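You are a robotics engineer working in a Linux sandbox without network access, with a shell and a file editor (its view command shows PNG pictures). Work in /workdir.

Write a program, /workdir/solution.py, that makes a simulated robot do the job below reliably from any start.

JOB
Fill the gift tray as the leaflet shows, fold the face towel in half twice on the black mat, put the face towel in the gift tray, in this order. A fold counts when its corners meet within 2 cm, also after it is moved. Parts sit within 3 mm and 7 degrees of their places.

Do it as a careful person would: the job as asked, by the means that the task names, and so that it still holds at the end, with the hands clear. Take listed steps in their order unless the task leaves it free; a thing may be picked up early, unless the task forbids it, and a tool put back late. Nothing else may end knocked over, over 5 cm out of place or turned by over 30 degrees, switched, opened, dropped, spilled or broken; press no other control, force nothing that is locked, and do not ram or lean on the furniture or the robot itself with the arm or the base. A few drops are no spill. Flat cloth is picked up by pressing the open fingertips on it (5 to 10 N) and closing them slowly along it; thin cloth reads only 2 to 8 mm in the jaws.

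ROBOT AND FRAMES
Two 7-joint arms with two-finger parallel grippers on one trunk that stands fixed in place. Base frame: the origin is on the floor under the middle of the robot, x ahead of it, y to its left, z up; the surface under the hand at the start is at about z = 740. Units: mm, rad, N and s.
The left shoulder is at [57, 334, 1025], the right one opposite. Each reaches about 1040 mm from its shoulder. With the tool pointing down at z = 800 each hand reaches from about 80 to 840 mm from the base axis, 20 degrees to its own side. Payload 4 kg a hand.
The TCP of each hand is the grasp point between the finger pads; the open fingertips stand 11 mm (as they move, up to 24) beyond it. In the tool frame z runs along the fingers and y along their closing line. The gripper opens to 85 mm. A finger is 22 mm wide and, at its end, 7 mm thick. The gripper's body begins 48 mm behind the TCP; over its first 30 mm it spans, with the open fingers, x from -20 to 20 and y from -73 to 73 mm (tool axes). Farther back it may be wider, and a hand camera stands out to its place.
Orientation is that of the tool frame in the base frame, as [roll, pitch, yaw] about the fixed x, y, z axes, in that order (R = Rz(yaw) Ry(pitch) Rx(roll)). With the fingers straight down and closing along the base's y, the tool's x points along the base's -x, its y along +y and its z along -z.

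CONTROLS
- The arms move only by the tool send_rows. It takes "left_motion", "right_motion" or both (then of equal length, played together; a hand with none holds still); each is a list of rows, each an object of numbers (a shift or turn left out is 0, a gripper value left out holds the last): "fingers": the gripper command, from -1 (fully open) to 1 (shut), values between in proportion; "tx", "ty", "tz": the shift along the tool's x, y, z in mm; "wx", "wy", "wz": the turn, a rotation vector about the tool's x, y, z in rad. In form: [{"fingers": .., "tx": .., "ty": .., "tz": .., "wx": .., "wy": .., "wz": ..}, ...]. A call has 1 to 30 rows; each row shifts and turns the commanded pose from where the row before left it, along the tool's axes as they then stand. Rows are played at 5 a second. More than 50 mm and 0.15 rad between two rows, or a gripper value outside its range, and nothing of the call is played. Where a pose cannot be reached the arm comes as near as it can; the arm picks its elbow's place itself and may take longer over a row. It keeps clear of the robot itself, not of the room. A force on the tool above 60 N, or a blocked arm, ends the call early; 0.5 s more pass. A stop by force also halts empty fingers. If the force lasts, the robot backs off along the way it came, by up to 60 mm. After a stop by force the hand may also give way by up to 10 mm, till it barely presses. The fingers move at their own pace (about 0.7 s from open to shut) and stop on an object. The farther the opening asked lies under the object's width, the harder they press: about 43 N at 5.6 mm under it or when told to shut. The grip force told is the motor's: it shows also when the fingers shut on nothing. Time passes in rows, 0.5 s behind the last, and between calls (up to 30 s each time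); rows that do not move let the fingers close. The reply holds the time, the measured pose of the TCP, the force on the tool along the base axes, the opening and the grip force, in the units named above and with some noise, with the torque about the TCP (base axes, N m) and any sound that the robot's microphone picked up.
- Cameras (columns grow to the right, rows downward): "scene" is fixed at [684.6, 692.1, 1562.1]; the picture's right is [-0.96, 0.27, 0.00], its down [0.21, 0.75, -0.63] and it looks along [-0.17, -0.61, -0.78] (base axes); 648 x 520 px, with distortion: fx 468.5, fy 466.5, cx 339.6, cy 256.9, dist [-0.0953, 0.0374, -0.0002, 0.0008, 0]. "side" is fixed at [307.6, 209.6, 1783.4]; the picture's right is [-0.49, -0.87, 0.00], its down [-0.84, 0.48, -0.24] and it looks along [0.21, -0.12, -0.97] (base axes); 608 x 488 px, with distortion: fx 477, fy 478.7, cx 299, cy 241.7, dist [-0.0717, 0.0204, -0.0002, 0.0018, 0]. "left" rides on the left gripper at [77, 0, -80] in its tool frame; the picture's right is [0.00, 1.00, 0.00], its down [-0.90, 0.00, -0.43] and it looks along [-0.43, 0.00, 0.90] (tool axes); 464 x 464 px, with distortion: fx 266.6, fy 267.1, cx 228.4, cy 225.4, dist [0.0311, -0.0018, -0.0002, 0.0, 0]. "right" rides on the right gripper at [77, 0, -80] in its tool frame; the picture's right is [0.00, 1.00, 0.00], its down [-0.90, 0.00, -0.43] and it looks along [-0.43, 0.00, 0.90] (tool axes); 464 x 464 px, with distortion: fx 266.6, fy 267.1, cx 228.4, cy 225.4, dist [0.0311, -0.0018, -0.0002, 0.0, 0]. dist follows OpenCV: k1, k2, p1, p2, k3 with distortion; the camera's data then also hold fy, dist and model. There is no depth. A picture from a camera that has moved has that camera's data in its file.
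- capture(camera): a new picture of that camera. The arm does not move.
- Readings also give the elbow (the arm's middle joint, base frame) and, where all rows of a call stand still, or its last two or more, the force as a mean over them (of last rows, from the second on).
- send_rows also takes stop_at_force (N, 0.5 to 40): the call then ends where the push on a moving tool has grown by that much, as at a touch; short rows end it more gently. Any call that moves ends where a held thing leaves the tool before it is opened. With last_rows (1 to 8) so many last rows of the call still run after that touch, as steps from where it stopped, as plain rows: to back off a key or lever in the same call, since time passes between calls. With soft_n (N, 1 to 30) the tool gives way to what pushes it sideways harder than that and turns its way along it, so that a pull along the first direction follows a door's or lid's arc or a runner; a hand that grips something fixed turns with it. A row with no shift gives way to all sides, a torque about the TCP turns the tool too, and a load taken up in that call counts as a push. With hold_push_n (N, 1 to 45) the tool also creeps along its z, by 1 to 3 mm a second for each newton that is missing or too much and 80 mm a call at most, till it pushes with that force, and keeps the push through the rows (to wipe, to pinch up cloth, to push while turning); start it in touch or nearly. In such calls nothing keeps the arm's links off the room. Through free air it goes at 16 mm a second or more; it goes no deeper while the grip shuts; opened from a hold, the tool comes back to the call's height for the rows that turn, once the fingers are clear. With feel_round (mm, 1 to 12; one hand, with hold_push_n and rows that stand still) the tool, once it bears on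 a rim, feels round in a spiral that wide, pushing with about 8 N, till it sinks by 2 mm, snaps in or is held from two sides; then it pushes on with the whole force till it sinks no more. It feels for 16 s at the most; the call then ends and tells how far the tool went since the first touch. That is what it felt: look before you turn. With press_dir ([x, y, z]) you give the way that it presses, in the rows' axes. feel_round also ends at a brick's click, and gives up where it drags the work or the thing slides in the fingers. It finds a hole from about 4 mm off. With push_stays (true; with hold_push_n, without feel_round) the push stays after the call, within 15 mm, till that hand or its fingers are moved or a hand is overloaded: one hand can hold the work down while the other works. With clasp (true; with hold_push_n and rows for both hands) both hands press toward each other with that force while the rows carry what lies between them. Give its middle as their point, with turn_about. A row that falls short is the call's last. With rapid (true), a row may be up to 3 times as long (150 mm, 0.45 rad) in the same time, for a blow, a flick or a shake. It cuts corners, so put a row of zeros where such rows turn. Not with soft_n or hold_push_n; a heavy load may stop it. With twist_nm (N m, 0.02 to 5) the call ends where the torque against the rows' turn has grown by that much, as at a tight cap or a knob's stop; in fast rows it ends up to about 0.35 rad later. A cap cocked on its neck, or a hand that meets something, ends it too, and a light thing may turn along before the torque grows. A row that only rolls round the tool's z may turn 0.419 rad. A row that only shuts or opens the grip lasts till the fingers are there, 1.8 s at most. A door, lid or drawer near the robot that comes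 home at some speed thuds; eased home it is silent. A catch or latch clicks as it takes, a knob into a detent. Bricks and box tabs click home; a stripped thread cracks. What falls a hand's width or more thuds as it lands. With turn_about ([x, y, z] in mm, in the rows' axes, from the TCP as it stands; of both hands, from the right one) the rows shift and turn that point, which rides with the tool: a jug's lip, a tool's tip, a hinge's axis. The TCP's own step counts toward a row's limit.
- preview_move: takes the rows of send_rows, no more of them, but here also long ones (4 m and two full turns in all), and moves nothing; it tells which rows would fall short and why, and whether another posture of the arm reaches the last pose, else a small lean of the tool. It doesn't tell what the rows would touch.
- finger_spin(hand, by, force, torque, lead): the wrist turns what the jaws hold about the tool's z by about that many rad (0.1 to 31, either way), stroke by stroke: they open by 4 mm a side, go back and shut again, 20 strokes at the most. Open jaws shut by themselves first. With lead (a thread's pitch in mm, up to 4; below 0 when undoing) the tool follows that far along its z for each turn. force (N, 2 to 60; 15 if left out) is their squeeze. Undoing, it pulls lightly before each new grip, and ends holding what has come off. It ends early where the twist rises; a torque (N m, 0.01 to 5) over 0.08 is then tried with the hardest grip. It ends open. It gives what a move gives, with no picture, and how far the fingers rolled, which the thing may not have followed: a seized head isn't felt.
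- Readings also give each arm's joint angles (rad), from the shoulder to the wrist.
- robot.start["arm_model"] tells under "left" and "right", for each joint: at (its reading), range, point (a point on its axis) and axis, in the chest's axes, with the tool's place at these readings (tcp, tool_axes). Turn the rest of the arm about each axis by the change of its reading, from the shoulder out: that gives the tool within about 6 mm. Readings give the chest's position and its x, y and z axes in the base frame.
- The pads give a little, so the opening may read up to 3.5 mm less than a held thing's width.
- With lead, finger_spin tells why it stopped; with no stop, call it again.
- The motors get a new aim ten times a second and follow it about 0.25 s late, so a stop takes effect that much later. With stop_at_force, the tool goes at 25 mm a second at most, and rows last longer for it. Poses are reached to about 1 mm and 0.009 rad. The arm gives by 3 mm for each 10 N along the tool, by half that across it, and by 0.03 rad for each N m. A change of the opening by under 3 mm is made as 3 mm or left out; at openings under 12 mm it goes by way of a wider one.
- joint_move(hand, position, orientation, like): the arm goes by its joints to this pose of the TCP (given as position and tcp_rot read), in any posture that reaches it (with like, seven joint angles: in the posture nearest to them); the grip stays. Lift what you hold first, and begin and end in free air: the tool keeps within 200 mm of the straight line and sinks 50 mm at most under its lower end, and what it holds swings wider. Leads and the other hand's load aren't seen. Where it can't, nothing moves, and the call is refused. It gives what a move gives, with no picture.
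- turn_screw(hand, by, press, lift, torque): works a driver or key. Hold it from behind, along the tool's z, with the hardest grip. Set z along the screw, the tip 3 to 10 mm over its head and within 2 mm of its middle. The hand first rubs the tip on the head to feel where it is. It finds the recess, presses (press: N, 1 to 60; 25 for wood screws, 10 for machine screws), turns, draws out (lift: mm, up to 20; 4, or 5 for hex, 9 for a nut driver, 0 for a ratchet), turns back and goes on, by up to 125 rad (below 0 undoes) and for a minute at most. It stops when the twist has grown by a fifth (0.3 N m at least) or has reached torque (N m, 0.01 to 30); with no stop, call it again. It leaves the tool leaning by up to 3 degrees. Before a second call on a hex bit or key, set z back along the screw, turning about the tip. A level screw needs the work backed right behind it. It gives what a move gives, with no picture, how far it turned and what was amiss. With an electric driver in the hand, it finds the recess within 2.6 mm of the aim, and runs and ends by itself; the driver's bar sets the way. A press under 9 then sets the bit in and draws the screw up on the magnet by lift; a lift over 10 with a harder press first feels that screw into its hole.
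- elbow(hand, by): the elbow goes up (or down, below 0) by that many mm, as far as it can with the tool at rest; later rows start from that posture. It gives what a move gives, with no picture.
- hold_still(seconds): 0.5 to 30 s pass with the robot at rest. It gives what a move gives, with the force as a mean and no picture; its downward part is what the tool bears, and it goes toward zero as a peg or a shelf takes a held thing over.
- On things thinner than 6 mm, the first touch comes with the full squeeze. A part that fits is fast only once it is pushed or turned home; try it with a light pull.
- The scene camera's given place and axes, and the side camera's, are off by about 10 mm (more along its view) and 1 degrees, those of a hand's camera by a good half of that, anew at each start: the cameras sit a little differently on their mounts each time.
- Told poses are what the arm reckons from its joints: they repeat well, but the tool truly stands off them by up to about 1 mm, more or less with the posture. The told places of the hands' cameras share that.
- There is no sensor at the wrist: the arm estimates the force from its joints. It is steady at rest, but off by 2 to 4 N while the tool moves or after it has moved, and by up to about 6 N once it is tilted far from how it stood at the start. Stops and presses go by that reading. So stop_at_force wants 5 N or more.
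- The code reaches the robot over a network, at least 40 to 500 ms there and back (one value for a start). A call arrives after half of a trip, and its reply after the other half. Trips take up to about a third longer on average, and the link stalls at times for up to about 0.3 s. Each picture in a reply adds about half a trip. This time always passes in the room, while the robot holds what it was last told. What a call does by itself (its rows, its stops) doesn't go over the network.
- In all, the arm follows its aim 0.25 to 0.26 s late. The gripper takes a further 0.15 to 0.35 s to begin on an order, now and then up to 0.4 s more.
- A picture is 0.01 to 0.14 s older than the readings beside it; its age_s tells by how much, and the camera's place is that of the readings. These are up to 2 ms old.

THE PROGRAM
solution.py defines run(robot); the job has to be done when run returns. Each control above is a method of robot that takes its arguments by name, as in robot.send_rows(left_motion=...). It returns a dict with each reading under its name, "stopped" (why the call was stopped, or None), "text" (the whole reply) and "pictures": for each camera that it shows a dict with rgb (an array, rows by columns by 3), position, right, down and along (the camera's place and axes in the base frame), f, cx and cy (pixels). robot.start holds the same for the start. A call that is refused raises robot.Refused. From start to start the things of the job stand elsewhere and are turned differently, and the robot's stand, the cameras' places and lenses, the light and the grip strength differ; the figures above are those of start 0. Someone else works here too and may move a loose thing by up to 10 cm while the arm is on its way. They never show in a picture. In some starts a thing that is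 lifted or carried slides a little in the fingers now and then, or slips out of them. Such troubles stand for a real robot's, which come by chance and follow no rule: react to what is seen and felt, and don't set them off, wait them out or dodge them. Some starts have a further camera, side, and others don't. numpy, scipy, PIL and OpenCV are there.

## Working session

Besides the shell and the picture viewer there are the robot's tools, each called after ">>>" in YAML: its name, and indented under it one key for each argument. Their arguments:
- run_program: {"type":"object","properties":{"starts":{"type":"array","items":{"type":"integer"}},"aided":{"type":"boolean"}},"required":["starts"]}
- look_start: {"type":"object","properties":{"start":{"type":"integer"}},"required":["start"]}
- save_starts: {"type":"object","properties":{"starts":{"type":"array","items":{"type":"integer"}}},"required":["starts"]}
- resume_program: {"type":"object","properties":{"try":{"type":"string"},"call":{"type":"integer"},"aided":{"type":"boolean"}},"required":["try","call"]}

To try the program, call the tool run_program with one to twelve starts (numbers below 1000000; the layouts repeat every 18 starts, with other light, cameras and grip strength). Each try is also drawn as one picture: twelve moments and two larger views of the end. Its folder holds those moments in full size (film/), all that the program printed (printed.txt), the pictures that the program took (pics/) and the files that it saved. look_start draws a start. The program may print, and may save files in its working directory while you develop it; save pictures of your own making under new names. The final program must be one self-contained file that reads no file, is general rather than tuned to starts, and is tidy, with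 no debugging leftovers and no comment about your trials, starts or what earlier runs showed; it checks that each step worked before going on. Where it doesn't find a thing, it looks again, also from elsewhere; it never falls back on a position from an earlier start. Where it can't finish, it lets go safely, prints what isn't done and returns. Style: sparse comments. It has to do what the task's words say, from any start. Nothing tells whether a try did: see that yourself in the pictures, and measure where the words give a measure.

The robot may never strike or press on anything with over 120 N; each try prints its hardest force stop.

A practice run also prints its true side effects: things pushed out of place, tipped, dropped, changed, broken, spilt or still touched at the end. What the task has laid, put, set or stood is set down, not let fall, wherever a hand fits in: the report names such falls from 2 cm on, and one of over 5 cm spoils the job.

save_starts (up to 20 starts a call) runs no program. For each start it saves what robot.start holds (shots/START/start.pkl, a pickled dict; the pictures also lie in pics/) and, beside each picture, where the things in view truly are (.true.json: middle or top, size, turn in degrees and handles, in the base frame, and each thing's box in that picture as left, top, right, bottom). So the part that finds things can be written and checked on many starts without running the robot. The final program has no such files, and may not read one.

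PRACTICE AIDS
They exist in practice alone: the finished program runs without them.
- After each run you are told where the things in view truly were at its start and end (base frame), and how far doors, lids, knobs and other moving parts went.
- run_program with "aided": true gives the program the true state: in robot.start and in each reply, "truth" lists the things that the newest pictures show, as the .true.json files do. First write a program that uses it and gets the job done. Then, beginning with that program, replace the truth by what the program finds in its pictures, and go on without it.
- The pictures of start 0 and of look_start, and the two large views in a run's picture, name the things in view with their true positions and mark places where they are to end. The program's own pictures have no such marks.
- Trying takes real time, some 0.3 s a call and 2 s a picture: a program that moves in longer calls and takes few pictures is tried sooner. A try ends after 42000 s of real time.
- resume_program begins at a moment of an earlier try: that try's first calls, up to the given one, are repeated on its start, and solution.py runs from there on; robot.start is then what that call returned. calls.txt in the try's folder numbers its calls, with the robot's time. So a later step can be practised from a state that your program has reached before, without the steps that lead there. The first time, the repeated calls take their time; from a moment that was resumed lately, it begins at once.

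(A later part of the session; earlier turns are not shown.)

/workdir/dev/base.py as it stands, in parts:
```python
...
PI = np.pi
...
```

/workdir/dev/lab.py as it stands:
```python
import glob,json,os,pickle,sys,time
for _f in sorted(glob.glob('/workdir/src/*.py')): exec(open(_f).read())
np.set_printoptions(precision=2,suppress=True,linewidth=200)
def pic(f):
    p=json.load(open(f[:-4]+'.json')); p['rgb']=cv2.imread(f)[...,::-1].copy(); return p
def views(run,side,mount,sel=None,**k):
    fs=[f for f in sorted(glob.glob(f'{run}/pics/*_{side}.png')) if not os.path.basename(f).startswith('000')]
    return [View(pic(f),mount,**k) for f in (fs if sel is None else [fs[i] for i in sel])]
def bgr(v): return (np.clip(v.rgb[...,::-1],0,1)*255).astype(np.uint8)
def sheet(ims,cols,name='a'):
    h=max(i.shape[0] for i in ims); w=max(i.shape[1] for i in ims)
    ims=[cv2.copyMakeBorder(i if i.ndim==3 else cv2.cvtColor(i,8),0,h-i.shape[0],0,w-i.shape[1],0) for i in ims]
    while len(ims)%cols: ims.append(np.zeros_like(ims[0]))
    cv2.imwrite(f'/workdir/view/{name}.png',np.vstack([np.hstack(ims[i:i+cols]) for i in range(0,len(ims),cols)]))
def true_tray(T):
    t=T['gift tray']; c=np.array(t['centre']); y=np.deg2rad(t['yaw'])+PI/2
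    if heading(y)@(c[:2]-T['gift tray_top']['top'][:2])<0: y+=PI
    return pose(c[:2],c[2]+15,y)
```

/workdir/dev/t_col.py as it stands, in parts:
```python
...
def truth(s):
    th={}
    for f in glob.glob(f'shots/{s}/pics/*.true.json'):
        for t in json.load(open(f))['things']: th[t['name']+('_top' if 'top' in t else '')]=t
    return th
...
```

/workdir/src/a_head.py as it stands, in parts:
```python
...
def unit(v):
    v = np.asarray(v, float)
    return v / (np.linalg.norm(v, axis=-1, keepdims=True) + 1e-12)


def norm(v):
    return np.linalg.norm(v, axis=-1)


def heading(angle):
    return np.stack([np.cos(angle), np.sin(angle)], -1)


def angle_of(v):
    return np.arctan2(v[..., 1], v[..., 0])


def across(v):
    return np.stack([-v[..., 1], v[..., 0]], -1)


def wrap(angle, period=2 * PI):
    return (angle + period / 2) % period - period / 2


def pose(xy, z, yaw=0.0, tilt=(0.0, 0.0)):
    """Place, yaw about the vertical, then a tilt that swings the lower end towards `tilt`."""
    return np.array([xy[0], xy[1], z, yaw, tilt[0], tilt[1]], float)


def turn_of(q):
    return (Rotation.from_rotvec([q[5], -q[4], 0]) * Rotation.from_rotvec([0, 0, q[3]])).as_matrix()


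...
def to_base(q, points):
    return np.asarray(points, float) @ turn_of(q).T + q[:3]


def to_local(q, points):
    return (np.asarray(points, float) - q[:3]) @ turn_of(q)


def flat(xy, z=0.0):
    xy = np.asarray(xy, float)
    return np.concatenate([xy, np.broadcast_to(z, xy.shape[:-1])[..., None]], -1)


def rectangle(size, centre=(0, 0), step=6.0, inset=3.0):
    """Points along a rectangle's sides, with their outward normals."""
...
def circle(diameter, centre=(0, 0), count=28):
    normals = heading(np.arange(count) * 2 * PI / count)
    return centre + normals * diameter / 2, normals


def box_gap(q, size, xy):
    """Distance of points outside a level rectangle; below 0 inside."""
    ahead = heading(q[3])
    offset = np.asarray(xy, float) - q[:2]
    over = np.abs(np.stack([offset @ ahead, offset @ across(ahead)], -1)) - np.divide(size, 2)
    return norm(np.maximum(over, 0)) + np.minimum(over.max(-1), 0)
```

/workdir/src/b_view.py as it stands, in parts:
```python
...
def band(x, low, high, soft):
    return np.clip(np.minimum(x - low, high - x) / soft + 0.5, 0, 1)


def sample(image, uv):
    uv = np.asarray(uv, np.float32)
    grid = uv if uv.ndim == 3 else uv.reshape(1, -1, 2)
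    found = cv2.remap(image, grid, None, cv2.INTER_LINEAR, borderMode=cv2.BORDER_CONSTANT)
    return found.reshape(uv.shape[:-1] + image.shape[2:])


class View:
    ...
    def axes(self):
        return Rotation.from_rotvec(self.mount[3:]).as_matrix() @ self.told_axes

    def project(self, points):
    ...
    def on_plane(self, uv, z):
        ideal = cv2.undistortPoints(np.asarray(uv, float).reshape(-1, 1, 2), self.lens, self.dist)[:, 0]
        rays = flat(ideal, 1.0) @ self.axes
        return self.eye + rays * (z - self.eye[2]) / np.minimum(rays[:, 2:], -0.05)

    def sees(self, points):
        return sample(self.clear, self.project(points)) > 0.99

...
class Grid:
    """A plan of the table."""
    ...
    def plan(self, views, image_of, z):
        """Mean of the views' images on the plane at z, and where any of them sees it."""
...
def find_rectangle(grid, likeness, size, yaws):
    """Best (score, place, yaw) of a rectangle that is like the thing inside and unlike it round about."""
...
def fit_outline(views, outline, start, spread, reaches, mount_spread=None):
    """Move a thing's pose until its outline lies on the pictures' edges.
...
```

View /workdir/view/a.png

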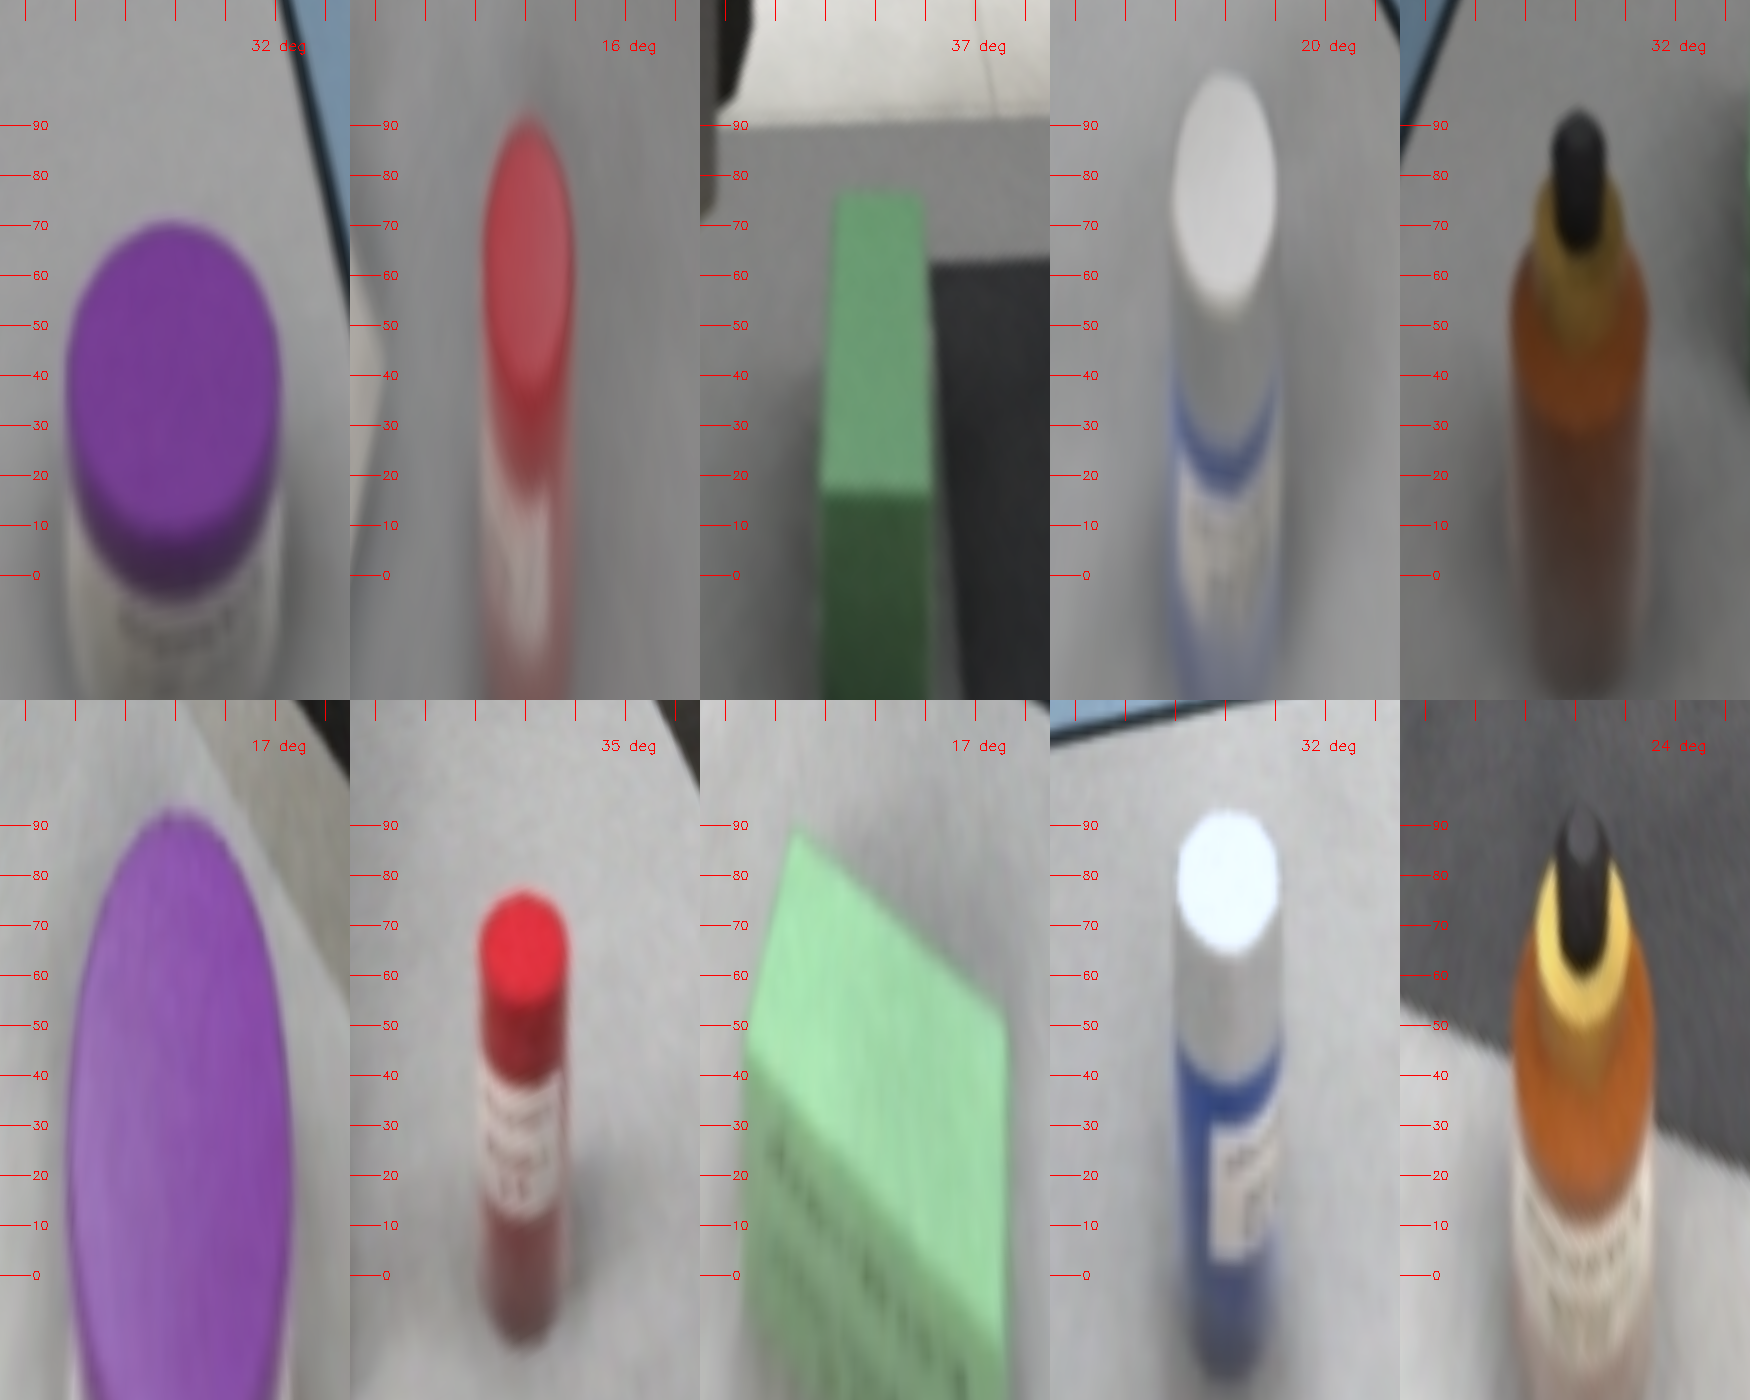

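```bash
cd /workdir && cat > src/c_things.py <<'E'


# ---------------------------------------------------------------- things

@dataclass(frozen=True)
class Part:
    """A gift. Its frame has the origin in the middle of its foot and z along its height."""
    name: str
    profile: tuple      # (height, radius) from foot to top
    tint: tuple         # hue from, hue to, least saturation
    coloured: tuple     # heights between which it has that tint
    hold_from: float    # height of the fingertips on it
    pocket_y: float
    pocket: tuple       # diameter, or length and width
    box: tuple = None   # length and width, if it is not round

    @property
    def height(self):
        return self.profile[-1][0]

    @property
    def radius(self):
        return max(r for _, r in self.profile)

    def gap(self, q, points):
        """Distance of points from its surface."""
        local = to_local(q, points)
        if self.box:
            side = box_gap(np.zeros(6), self.box, local[..., :2])
        else:
            side = norm(local[..., :2]) - self.radius
        ends = np.abs(local[..., 2] - self.height / 2) - self.height / 2
        return np.hypot(np.maximum(side, 0), np.maximum(ends, 0)) + np.minimum(np.maximum(side, ends), 0)

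    def section(self, z):
        if self.box:
            return rectangle(self.box, step=7, inset=2)
        return circle(2 * np.interp(z, *np.transpose(self.profile)), count=20)

    def skin(self):
        """Points of its surface, their normals, and whether they have its tint."""
        points, normals = [], []
        for z in np.arange(3, self.height, 5.5):
            xy, normal = self.section(z)
            points.append(flat(xy, z))
            normals.append(flat(normal))
        for (z, up), share in product(((0, -1), (self.height, 1)), (0.25, 0.5, 0.7, 0.88)):
            xy = self.section(z)[0] * share
            points.append(flat(xy, z))
            normals.append(flat(xy * 0, up))
        points = np.vstack(points)
        return points, np.vstack(normals), (points[:, 2] >= self.coloured[0]) & (points[:, 2] <= self.coloured[1])

    def silhouette(self, view, q):
        """Points, tangents and outward directions of its contour in a view."""
        eye = to_local(q, view.eye)
        up = np.array([0.0, 0.0, 1.0])
        pieces, rings = [], []
        for z, radius in self.profile:
            xy, normal = rectangle(self.box, step=4, inset=0.5) if self.box else circle(2 * radius, count=36)
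            rings.append(flat(xy, z))
            pieces.append((rings[-1], flat(across(normal)), flat(normal)))
        for (z0, r0), (z1, r1) in zip(self.profile, self.profile[1:]):
            share = np.linspace(0.1, 0.9, int((z1 - z0) / 3) + 1)[:, None]
            if self.box:
                feet = [np.multiply(self.box, signs) / 2 for signs in product((1, -1), repeat=2)]
            else:
                graze = np.arccos(min(r0 / max(norm(eye[:2]), 1e-3), 1))
                feet = [r0 * heading(angle_of(eye) + side * graze) for side in (1, -1)]
            for foot in feet:
                low, high = np.r_[foot, z0], np.r_[foot * r1 / r0, z1]
                line = low + share * (high - low)
                pieces.append((line, line * 0 + unit(high - low), line * 0 + flat(unit(foot))))
        points, tangents, outward = (np.vstack(column) for column in zip(*pieces))
        outward = outward + 0.3 * up * np.sign(points[:, 2:] - self.height / 2)
        outward = unit(np.cross(tangents, points - eye)) * np.sign(
            np.sum(np.cross(tangents, points - eye) * outward, 1))[:, None]
        filled = np.zeros(4 * np.array(view.val.shape), np.uint8)
        for pair in zip(rings, rings[1:]):
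            corners = np.round(4 * view.project(to_base(q, np.vstack(pair)))).astype(np.int32)
            cv2.fillConvexPoly(filled, cv2.convexHull(corners), 1)
        free = sample(filled, 4 * view.project(to_base(q, points + 0.7 * outward))) == 0
        return points[free], tangents[free], outward[free]


PARTS = (
    Part("face cream jar", ((0, 21), (32, 21), (33, 21.5), (43, 21.4)), (255, 320, 0.15), (32, 44),
         29, 66.7, (42.8,)),
    Part("lip balm", ((0, 8.9), (66.3, 8.9)), (335, 373, 0.25), (0, 67), 36, 22.4, (18.7,)),
    Part("wrapped soap", ((0, 25), (50, 25)), (85, 155, 0.12), (0, 50), 29, -8.45, (51.1, 21.6), box=(50, 20)),
    Part("roll-on perfume", ((0, 11), (56, 11), (57, 10.6), (79.5, 10.6)), (214, 250, 0.25), (0, 56),
         42, -39.8, (22.8,)),
    Part("serum bottle", ((0, 14), (49, 14), (57, 9), (70, 8.7), (71, 5.5), (86, 5)), (8, 39, 0.45), (0, 57),
         30, -74.65, (28.8,)),
)


def match_scores(views, part, q, shifts):
    """How well the part's colour fits at q moved by each of the shifts; NaN where no view shows it."""
    points, normals, coloured = part.skin()
    turn = turn_of(q)
    total, weights = np.zeros(len(shifts)), np.zeros(len(shifts))
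    for view in views:
        placed = to_base(q, points)
        facing = np.maximum(np.sum(normals @ turn.T * unit(view.eye - placed), 1) - 0.1, 0)
        shown = facing > 0
        if not view.sees(placed[shown]).any():
            continue
        rim, _, outward = part.silhouette(view, q)
        around = to_base(q, rim + 4.5 * outward)[::2]
        uv = view.project(np.vstack([placed[shown], around]) + flat(shifts)[:, None])
        tint, clear = sample(view.tint(*part.tint), uv), sample(view.clear, uv)
        count, inner = shown.sum(), facing[shown] * coloured[shown]
        bare = facing[shown] * ~coloured[shown]
        mean = [np.sum(tint[:, span] * clear[:, span] * w, 1) / (np.sum(clear[:, span] * w, 1) + least)
                for span, w, least in ((np.s_[:count], inner, 1), (np.s_[:count], bare, 10), (np.s_[count:], 1, 1))]
        weight = band(clear[:, :count].mean(1), 0.7, 9, 0.4) / norm(view.eye - q[:3])
        total += weight * (mean[0] - 0.4 * mean[1] - 1.2 * mean[2])
        weights += weight
    return np.where(weights > 0, total / np.maximum(weights, 1e-9), np.nan)


def best_shift(views, part, q, reach, step):
    steps = np.arange(-reach, reach + 0.1, step)
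    shifts = np.array(list(product(steps, steps)))
    scores = np.nan_to_num(match_scores(views, part, q, shifts), nan=-1)
    return scores.max(), q + np.r_[shifts[scores.argmax()], 0, 0, 0, 0]


def blob_places(views, part):
    """Rough places of the patches of a part's colour that are about its size."""
    places = []
    for view in views:
        mask = ((view.tint(*part.tint) > 0.5) & (view.clear > 0)).astype(np.uint8)
        _, _, stats, centres = cv2.connectedComponentsWithStats(
            cv2.morphologyEx(mask, cv2.MORPH_CLOSE, np.ones((3, 3))))
        for area, centre in zip(stats[1:, cv2.CC_STAT_AREA], centres[1:]):
            place = view.on_plane(centre, TABLE_Z + np.mean(part.coloured))[0]
            size = area * ((place - view.eye) @ view.axes[2] / view.lens[0, 0]) ** 2
            if area > 8 and 0.06 < size / (2 * part.radius * part.height) < 2.2:
                places.append((size, place[:2]))
    kept = []
    for _, xy in sorted(places, key=lambda item: -item[0]):
        if all(norm(xy - other) > 12 for other in kept):
            kept.append(xy)
    return kept


def fit_part(views, part, q, spread=(5, 5, 0.01, 0.2, 1e-4, 1e-4), reaches=(4, 2.5, 2)):
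    def outline(view, at):
        yield (view.rgb, *part.silhouette(view, at))

    return fit_outline(views, outline, q, spread, reaches)


def find_mat(views):
    grid = Grid((150, -450), (950, 550), 5)
    val, seen = grid.plan(views, lambda view: view.val / np.percentile(view.val[view.clear > 0], 85), MAT_Z)
    sat, _ = grid.plan(views, lambda view: view.sat, MAT_Z)
    likeness = np.clip((0.6 - val) / 0.12, -1, 1) * seen * (sat < 0.25)
    score, xy, yaw = find_rectangle(grid, likeness.astype(np.float32), MAT_SIZE, np.arange(-0.3, 0.31, 0.05))
    return pose(xy, MAT_Z, yaw) if score > 0.4 else None


def mat_outline(view, q):
    points, normals = rectangle(MAT_SIZE, step=8)
    bare = np.max([sample(view.sat, view.project(to_base(q, flat(points + normals * out)))) for out in (-12, 12)], 0)
    points, normals = points[bare < 0.2], normals[bare < 0.2]
    yield view.val, flat(points), flat(across(normals)), flat(normals)


def tray_outline(filled):
    """The tray's edges for fit_outline, without the pockets of the parts in `filled`."""
    def outline(view, q):
        eye = to_local(q, view.eye)[:2]
        shapes = []
        for size, centre, image in ((TRAY_SIZE, (0, 0), view.rgb), (BAY_SIZE, (BAY_X, 0), view.val)):
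            points, normals = rectangle(size, centre, step=10)
            far = np.sum((points - eye) * normals, 1) > 10
            shapes.append((image, points[far], normals[far]))
        for part in PARTS:
            centre = (POCKET_X, part.pocket_y)
            if part not in filled:
                shapes.append((view.val, *(rectangle(part.pocket, centre, step=4) if part.box
                                           else circle(part.pocket[0], centre))))
        for image, points, normals in shapes:
            yield image, flat(points), flat(across(normals)), flat(normals)

    return outline


def find_tray(views, filled):
    grid = Grid((150, -750), (950, 300), 4)
    top = TABLE_Z + TRAY_HEIGHT
    wood, seen = grid.plan(views, lambda view: view.tint(20, 50, 0.2, 0.2) * band(view.sat, -9, 0.62, 0.1), top - 8)
    score, xy, yaw = find_rectangle(grid, ((2 * wood - 1) * seen).astype(np.float32), TRAY_SIZE,
                                    np.arange(0, PI, 0.05))
    if score < 0.5:
        return None
    fits = [fit_outline(views, tray_outline(filled), pose(xy, top + 1, yaw + flip),
                        (10, 10, 3, 0.05, 0.003, 0.003), (8, 5, 3, 2)) for flip in (0, PI)]
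    return max(fits, key=lambda fit: fit[1])[0]
E
cat > dev/t_find.py <<'E'
exec(open('/workdir/dev/lab.py').read())
for run in sorted(glob.glob('runs/006_*')):
    T=json.load(open(run+'/truth.json')); ml=np.zeros(6); mr=np.zeros(6); L=views(run,'left',ml); Rv=views(run,'right',mr)
    t=time.time(); mat=find_mat([L[0],Rv[0]]); tray=find_tray([Rv[0]],()); d=tray-true_tray(T)
    print(run,'mat',mat[:2]-T['black mat_top']['top'][:2],mat[3],'tray',d[:3],np.rad2deg(wrap(d[3])).round(1),round(time.time()-t,1))
    mat,sh=fit_outline([L[i] for i in (0,1,3,4)],mat_outline,mat,[10,10,0.1,0.05,1e-4,1e-4],(10,6,4,2,2),[6,6,6,.012,.012,.012])
    for k,part in enumerate(PARTS):
        t=time.time(); vs=L[:5]; res=[]; c=np.array(T[part.name]['centre'][:2])
        for xy in blob_places(vs,part):
            if not(mat[0]-240<xy[0]<mat[0]+380 and mat[1]-250<xy[1]<mat[1]+420): continue
            res.append(max((best_shift(vs,part,pose(xy,740,y),15,3) for y in (np.arange(0,PI,PI/8) if part.box else [0])),key=lambda r:r[0]))
        res.sort(key=lambda r:-r[0]); s,q=res[0]
        wrong=[r for r in res if norm(r[1][:2]-c)>15]
        q2,sh=fit_part([v for v in L[5:] if v.sees(q[:3]+[0,0,40]) and norm(v.eye-q[:3])<400],part,q)
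        print(f'   {part.name:16s} n={len(res)} score {s:.2f} err {q[:2]-c} next {wrong[0][0] if wrong else 0:.2f} fit {q2[:2]-c} {sh:.2f}',np.rad2deg(wrap(q2[3]-np.deg2rad(T[part.name]['yaw'])-PI/2,PI)).round(1) if part.box else '',round(time.time()-t,1))
E
python3 dev/t_find.py
```

```text
runs/006_start0 mat [0. 0.] -5.551115123125783e-17 tray [ 0.75  5.31 -5.08] -0.0 0.7
   face cream jar   n=2 score 0.98 err [-0.59  0.03] next 0.07 fit [-0.67 -0.96] 0.61  0.1
   lip balm         n=3 score 0.86 err [-0.31  0.04] next 0.00 fit [ 0.7  -0.24] 0.59  0.2
   wrapped soap     n=1 score 0.97 err [ 0.21 -0.32] next 0.00 fit [ 0.69 -0.37] 0.66 -0.9 0.3
   roll-on perfume  n=1 score 0.69 err [3.08 0.72] next 0.00 fit [-0.15 -0.73] 0.56  0.2
   serum bottle     n=5 score 0.64 err [17.65 -1.29] next 0.64 fit [16.22 -1.82] 0.10  0.2
runs/006_start11 mat [0. 0.] -5.551115123125783e-17 tray [ 0.58 -2.01  6.01] -1.1 0.8
   face cream jar   n=1 score 0.97 err [-0.5  -0.36] next 0.00 fit [ 0.24 -0.24] 0.69  0.2
   lip balm         n=1 score 0.93 err [-0.88 -2.38] next 0.00 fit [-0.51 -0.85] 0.74  0.1
   wrapped soap     n=1 score 0.96 err [-1.87  0.79] next 0.00 fit [1.11 2.08] 0.38 8.6 0.4
   roll-on perfume  n=2 score 0.21 err [ 1.27 -0.04] next 0.00 fit [ 0.07 -0.67] 0.56  0.2Traceback (most recent call last):
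  File "/workdir/dev/t_find.py", line 14, in <module>
    q2,sh=fit_part([v for v in L[5:] if v.sees(q[:3]+[0,0,40]) and norm(v.eye-q[:3])<400],part,q)
          ~~~~~~~~^^^^^^^^^^^^^^^^^^^^^^^^^^^^^^^^^^^^^^^^^^^^^^^^^^^^^^^^^^^^^^^^^^^^^^^^^^^^^^^
  File "<string>", line 153, in fit_part
  File "<string>", line 152, in fit_outline
IndexError: list index out of range
```

```bash
cd /workdir && ls -la . src dev runs && cat src/a_head.py src/b_view.py
```

```text
.:
total 52
drwxr-xr-x  9 agent agent 4096 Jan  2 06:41 .
drwxr-xr-x 22 root  root  4096 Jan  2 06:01 ..
drwxr-xr-x  2 agent agent 4096 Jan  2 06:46 dev
drwxr-xr-x  2 agent agent 4096 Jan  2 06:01 pics
drwxr-xr-x 16 agent agent 4096 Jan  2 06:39 runs
drwxr-xr-x 20 agent agent 4096 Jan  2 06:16 shots
-rw-r--r--  1 agent agent 8612 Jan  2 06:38 solution.py
drwxr-xr-x  2 agent agent 4096 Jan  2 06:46 src
drwxr-xr-x  3 agent agent 4096 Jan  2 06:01 start0
drwxr-xr-x  2 agent agent 4096 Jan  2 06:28 view

dev:
total 52
drwxr-xr-x 2 agent agent 4096 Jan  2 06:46 .
drwxr-xr-x 9 agent agent 4096 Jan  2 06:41 ..
-rw-r--r-- 1 agent agent 3987 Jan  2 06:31 base.py
-rw-r--r-- 1 agent agent 2135 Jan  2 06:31 exp.py
-rw-r--r-- 1 agent agent 1158 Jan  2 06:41 lab.py
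-rwxr-xr-x 1 agent agent   79 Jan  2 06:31 mk.sh
-rw-r--r-- 1 agent agent 1471 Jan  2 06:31 sheet.py
-rw-r--r-- 1 agent agent  830 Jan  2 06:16 summ.py
-rw-r--r-- 1 agent agent 1485 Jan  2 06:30 t_col.py
-rw-r--r-- 1 agent agent 1416 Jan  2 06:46 t_find.py
-rw-r--r-- 1 agent agent 1687 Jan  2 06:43 t_mat.py
-rw-r--r-- 1 agent agent 2089 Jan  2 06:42 t_tray.py
-rw-r--r-- 1 agent agent 1249 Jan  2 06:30 vis.py

runs:
total 64
drwxr-xr-x 16 agent agent 4096 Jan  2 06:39 .
drwxr-xr-x  9 agent agent 4096 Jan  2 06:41 ..
drwxr-xr-x  4 agent agent 4096 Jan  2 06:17 002_start4
drwxr-xr-x  4 agent agent 4096 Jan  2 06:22 003_start4
drwxr-xr-x  4 agent agent 4096 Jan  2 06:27 004_start4
drwxr-xr-x  4 agent agent 4096 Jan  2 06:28 004_start9
drwxr-xr-x  4 agent agent 4096 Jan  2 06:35 005_start1
drwxr-xr-x  4 agent agent 4096 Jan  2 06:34 005_start4
drwxr-xr-x  4 agent agent 4096 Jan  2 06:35 005_start8
drwxr-xr-x  4 agent agent 4096 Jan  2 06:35 005_start9
drwxr-xr-x  4 agent agent 4096 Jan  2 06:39 006_start0
drwxr-xr-x  4 agent agent 4096 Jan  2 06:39 006_start11
drwxr-xr-x  4 agent agent 4096 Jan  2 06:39 006_start13
drwxr-xr-x  4 agent agent 4096 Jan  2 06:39 006_start16
drwxr-xr-x  4 agent agent 4096 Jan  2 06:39 006_start2
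drwxr-xr-x  4 agent agent 4096 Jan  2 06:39 006_start7

src:
total 36
drwxr-xr-x 2 agent agent 4096 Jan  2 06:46 .
drwxr-xr-x 9 agent agent 4096 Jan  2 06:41 ..
-rw-r--r-- 1 agent agent 3268 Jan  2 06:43 a_head.py
-rw-r--r-- 1 agent agent 8903 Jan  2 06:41 b_view.py
-rw-r--r-- 1 agent agent 9792 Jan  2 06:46 c_things.py
"""Fill the gift tray, fold the face towel twice on the mat and lay it in the tray.

Lengths are in mm and angles in rad, in the base frame unless a comment says otherwise.
"""
from dataclasses import dataclass
from itertools import combinations, product

import cv2
import numpy as np
from scipy.optimize import least_squares
from scipy.spatial.transform import Rotation

PI = np.pi
SIDES = ("left", "right")
SIGN = {"left": 1, "right": -1}
OTHER = {"left": "right", "right": "left"}

TABLE_Z = 740.0
MAT_Z = 742.0
MAT_SIZE = (340.0, 430.0)

# Tray frame: origin in the middle of its top, x towards the pockets.
TRAY_SIZE = (305.5, 192.0)
TRAY_HEIGHT = 30.0
BAY_X, BAY_SIZE = -31.8, (230.0, 181.7)
POCKET_X = 117.8


class Trouble(Exception):
    """A step that could not be done."""


# ---------------------------------------------------------------- geometry

def unit(v):
    v = np.asarray(v, float)
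    return v / (np.linalg.norm(v, axis=-1, keepdims=True) + 1e-12)


def norm(v):
    return np.linalg.norm(v, axis=-1)


def heading(angle):
    return np.stack([np.cos(angle), np.sin(angle)], -1)


def angle_of(v):
    return np.arctan2(v[..., 1], v[..., 0])


def across(v):
    return np.stack([-v[..., 1], v[..., 0]], -1)


def wrap(angle, period=2 * PI):
    return (angle + period / 2) % period - period / 2


def pose(xy, z, yaw=0.0, tilt=(0.0, 0.0)):
    """Place, yaw about the vertical, then a tilt that swings the lower end towards `tilt`."""
    return np.array([xy[0], xy[1], z, yaw, tilt[0], tilt[1]], float)


def turn_of(q):
    return (Rotation.from_rotvec([q[5], -q[4], 0]) * Rotation.from_rotvec([0, 0, q[3]])).as_matrix()


def pose_of(place, turn, near_yaw=0.0):
    tilt = -unit(turn[:2, 2]) * np.arccos(np.clip(turn[2, 2], -1, 1))
    x_axis = Rotation.from_rotvec([-tilt[1], tilt[0], 0]).apply(turn[:, 0])
    return np.r_[place, near_yaw + wrap(angle_of(x_axis) - near_yaw), tilt]


def to_base(q, points):
    return np.asarray(points, float) @ turn_of(q).T + q[:3]


def to_local(q, points):
    return (np.asarray(points, float) - q[:3]) @ turn_of(q)


def flat(xy, z=0.0):
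    xy = np.asarray(xy, float)
    return np.concatenate([xy, np.broadcast_to(z, xy.shape[:-1])[..., None]], -1)


def rectangle(size, centre=(0, 0), step=6.0, inset=3.0):
    """Points along a rectangle's sides, with their outward normals."""
    points, normals = [], []
    for axis, side in product((0, 1), (1, -1)):
        half = size[1 - axis] / 2 - inset
        normal = np.eye(2)[axis] * side
        along = np.linspace(-half, half, max(3, int(2 * half / step)))
        points.append(centre + normal * size[axis] / 2 + np.outer(along, across(normal)))
        normals.append(np.tile(normal, (len(along), 1)))
    return np.vstack(points), np.vstack(normals)


def circle(diameter, centre=(0, 0), count=28):
    normals = heading(np.arange(count) * 2 * PI / count)
    return centre + normals * diameter / 2, normals


def box_gap(q, size, xy):
    """Distance of points outside a level rectangle; below 0 inside."""
    ahead = heading(q[3])
    offset = np.asarray(xy, float) - q[:2]
    over = np.abs(np.stack([offset @ ahead, offset @ across(ahead)], -1)) - np.divide(size, 2)
    return norm(np.maximum(over, 0)) + np.minimum(over.max(-1), 0)


# ---------------------------------------------------------------- pictures

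def band(x, low, high, soft):
    return np.clip(np.minimum(x - low, high - x) / soft + 0.5, 0, 1)


def sample(image, uv):
    uv = np.asarray(uv, np.float32)
    grid = uv if uv.ndim == 3 else uv.reshape(1, -1, 2)
    found = cv2.remap(image, grid, None, cv2.INTER_LINEAR, borderMode=cv2.BORDER_CONSTANT)
    return found.reshape(uv.shape[:-1] + image.shape[2:])


class View:
    """A hand camera's picture. `mount` is that camera's shift and turn from its told place."""

    def __init__(self, picture, mount, opening=85.0):
        self.mount = mount
        self.told_eye = np.array(picture["position"], float)
        self.told_axes = np.array([picture["right"], picture["down"], picture["along"]], float)
        self.lens = np.array([[picture["f"], 0, picture["cx"]],
                              [0, picture.get("fy", picture["f"]), picture["cy"]], [0, 0, 1.0]])
        self.dist = np.array(picture.get("dist", np.zeros(5)), float)
        raw = cv2.GaussianBlur(picture["rgb"].astype(np.float32) / 255, (0, 0), 0.6)
        self.clear = self.past_fingers(raw.shape[:2], opening)
        self.rgb = self.balanced(raw)
        self.hue, self.sat, self.val = cv2.split(cv2.cvtColor(self.rgb, cv2.COLOR_RGB2HSV))

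    def past_fingers(self, shape, opening):
        """1 where the gripper does not block the view."""
        inner = opening / 250
        finger = np.array([[inner - 0.05, 0.2], [inner, 0.13], [inner + 0.16, 0.13], [inner + 0.45, 0.4],
                           [2, 0.4], [2, 2], [0, 2], [0, 0.66], [inner - 0.05, 0.66], [inner - 0.02, 0.45],
                           [inner - 0.05, 0.33]])
        clear = np.zeros(shape, np.float32)
        clear[2:-2, 2:-2] = 1
        for side in (1, -1):
            corners = finger * [side, 1] * np.diag(self.lens)[:2] + self.lens[:2, 2]
            cv2.fillPoly(clear, [corners.astype(np.int32)], 0)
        return clear

    def balanced(self, raw):
        """The picture with the grey of the table and mat made neutral."""
        gain = np.ones(3, np.float32)
        pixels = raw[::3, ::3][self.clear[::3, ::3] > 0]
        pixels = pixels[(pixels.max(1) < 0.97) & (pixels.max(1) > 0.15)]
        for limit in (0.2, 0.1):
            tinted = pixels * gain
            grey = pixels[np.ptp(tinted, axis=1) < limit * tinted.max(1)]
            if len(grey) > 300:
                gain = np.median(grey.mean(1, keepdims=True) / grey, axis=0)
        return raw * gain

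    @property
    def eye(self):
        return self.told_eye + self.mount[:3] @ self.told_axes

    @property
    def axes(self):
        return Rotation.from_rotvec(self.mount[3:]).as_matrix() @ self.told_axes

    def project(self, points):
        seen = (np.asarray(points, float) - self.eye) @ self.axes.T
        x, y = np.moveaxis(np.clip(seen[..., :2] / np.maximum(seen[..., 2:], 1e-3), -1.6, 1.6), -1, 0)
        k1, k2, p1, p2, k3 = self.dist
        r2 = x * x + y * y
        gain = 1 + r2 * (k1 + r2 * (k2 + r2 * k3))
        bent = np.stack([x * gain + 2 * p1 * x * y + p2 * (r2 + 2 * x * x),
                         y * gain + 2 * p2 * x * y + p1 * (r2 + 2 * y * y)], -1)
        return bent * np.diag(self.lens)[:2] + self.lens[:2, 2]

    def on_plane(self, uv, z):
        ideal = cv2.undistortPoints(np.asarray(uv, float).reshape(-1, 1, 2), self.lens, self.dist)[:, 0]
        rays = flat(ideal, 1.0) @ self.axes
        return self.eye + rays * (z - self.eye[2]) / np.minimum(rays[:, 2:], -0.05)

    def sees(self, points):
        return sample(self.clear, self.project(points)) > 0.99

    def tint(self, low, high, sat, val=0.12):
        """0 to 1: how well each pixel lies in a range of hues, in degrees."""
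        hue = (self.hue - low + 30) % 360 - 30
        return band(hue, 0, high - low, 4) * band(self.sat, sat, 9, 0.1) * band(self.val, val, 9, 0.06)


class Grid:
    """A plan of the table."""

    def __init__(self, low, high, cell):
        self.low, self.cell = np.array(low, float), cell
        xs, ys = (np.arange(a, b, cell) for a, b in zip(low, high))
        self.xy = np.stack(np.meshgrid(xs, ys), -1)

    def plan(self, views, image_of, z):
        """Mean of the views' images on the plane at z, and where any of them sees it."""
        total = count = 0
        for view in views:
            uv = view.project(flat(self.xy, z))
            seen = sample(view.clear, uv) > 0.99
            total, count = total + sample(image_of(view), uv) * seen, count + seen
        return (total / np.maximum(count, 1)).astype(np.float32), count > 0

    def cells(self, xy):
        return (np.asarray(xy, float) - self.low) / self.cell


def find_rectangle(grid, likeness, size, yaws):
    """Best (score, place, yaw) of a rectangle that is like the thing inside and unlike it round about."""
    span = np.arange(-(n := int(np.hypot(*size) / 2 / grid.cell) + 6), n + 1) * grid.cell
    offsets = np.stack(np.meshgrid(span, span), -1)
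    best = (-np.inf, None, None)
    for yaw in yaws:
        gap = box_gap(pose((0, 0), 0, yaw), size, offsets)
        inside, rim, ring = gap < 0, (gap < 0) & (gap > -25), (gap > 3) & (gap < 25)
        kernel = (inside / inside.sum() + rim / rim.sum() - ring / ring.sum()) / 3
        score = cv2.filter2D(likeness, -1, kernel.astype(np.float32), borderType=cv2.BORDER_CONSTANT)
        at = np.unravel_index(score.argmax(), score.shape)
        if score[at] > best[0]:
            best = (float(score[at]), grid.xy[at], yaw)
    return best


def find_edges(view, image, points, tangents, outward, reach):
    """Where `image` rises most in the outward direction near each outline point.

    Returns the places in the picture, the normals there and the strength of each edge.
    """
    uv = view.project(points)
    normal = unit(across(view.project(points + tangents) - uv))
    normal *= np.sign(np.sum(normal * (view.project(points + outward) - uv), 1))[:, None]
    steps = np.arange(-reach - 1.5, reach + 1.6, 0.5)
    line = uv[:, None] + normal[:, None] * steps[:, None]
    profile = sum(sample(image, line + side * across(normal)[:, None]) for side in (-1, 0, 1)) / 3
    rise = profile[:, 4:] - profile[:, :-4]
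    rise = norm(rise) if rise.ndim == 3 else rise
    index = np.argmax(rise[:, 1:-1] * (1 - 0.4 * (steps[3:-3] / reach) ** 2), 1) + 1
    before, peak, after = (rise[np.arange(len(uv)), index + k] for k in (-1, 0, 1))
    shift = np.clip((after - before) / np.maximum(2 * (2 * peak - before - after), 1e-6), -1, 1)
    usable = (sample(view.clear, line).min(1) > 0.99) & (peak >= np.maximum(before, after))
    return uv + normal * (steps[index + 2] + shift / 2)[:, None], normal, peak * usable


def fit_outline(views, outline, start, spread, reaches, mount_spread=None):
    """Move a thing's pose until its outline lies on the pictures' edges.

    outline(view, pose) yields (image, points, tangents, outward), the vectors in the thing's frame.
    With mount_spread the camera's mount is fitted too. Returns the pose and the share of the
    visible outline that lies on an edge.
    """
    mount = views[0].mount
    free = 6 if mount_spread is None else 12
    prior = np.r_[start, mount][:free]
    scale = np.r_[spread, () if mount_spread is None else mount_spread]
    state, visible = np.zeros(free), 0

    def apply(x):
        values = prior + x * scale
        if free > 6:
            mount[:] = values[6:]
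        return values[:6]

    def misses(x):
        q = apply(x)
        return np.concatenate([np.sum((view.project(to_base(q, points)) - edge) * normal, 1)
                               for view, points, edge, normal, _ in matches])

    for reach in reaches:
        q, matches, visible = apply(state), [], 0
        turn = turn_of(q)
        for view in views:
            for image, points, tangents, outward in outline(view, q):
                if not len(points):
                    continue
                placed = to_base(q, points)
                edge, normal, strength = find_edges(view, image, placed, tangents @ turn.T,
                                                    outward @ turn.T, reach)
                found = strength > 0.025
                visible += view.sees(placed).sum()
                matches.append((view, points[found], edge[found], normal[found], strength[found]))
        if sum(len(match[1]) for match in matches) < 12:
            return apply(np.zeros(free)), 0.0
        weight = np.sqrt(np.minimum(np.concatenate([match[4] for match in matches]) / 0.1, 1))
        soft = reach / 4

        def cost(x):
            miss = misses(x) / soft
            return np.r_[weight * soft * np.sign(miss) * np.sqrt(np.log1p(miss ** 2)), x * 0.7]

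        state = least_squares(cost, state, method="lm", max_nfev=8 * free).x
    return apply(state), float(np.sum(np.abs(misses(state)) < 1.2) / max(visible, 1))
```

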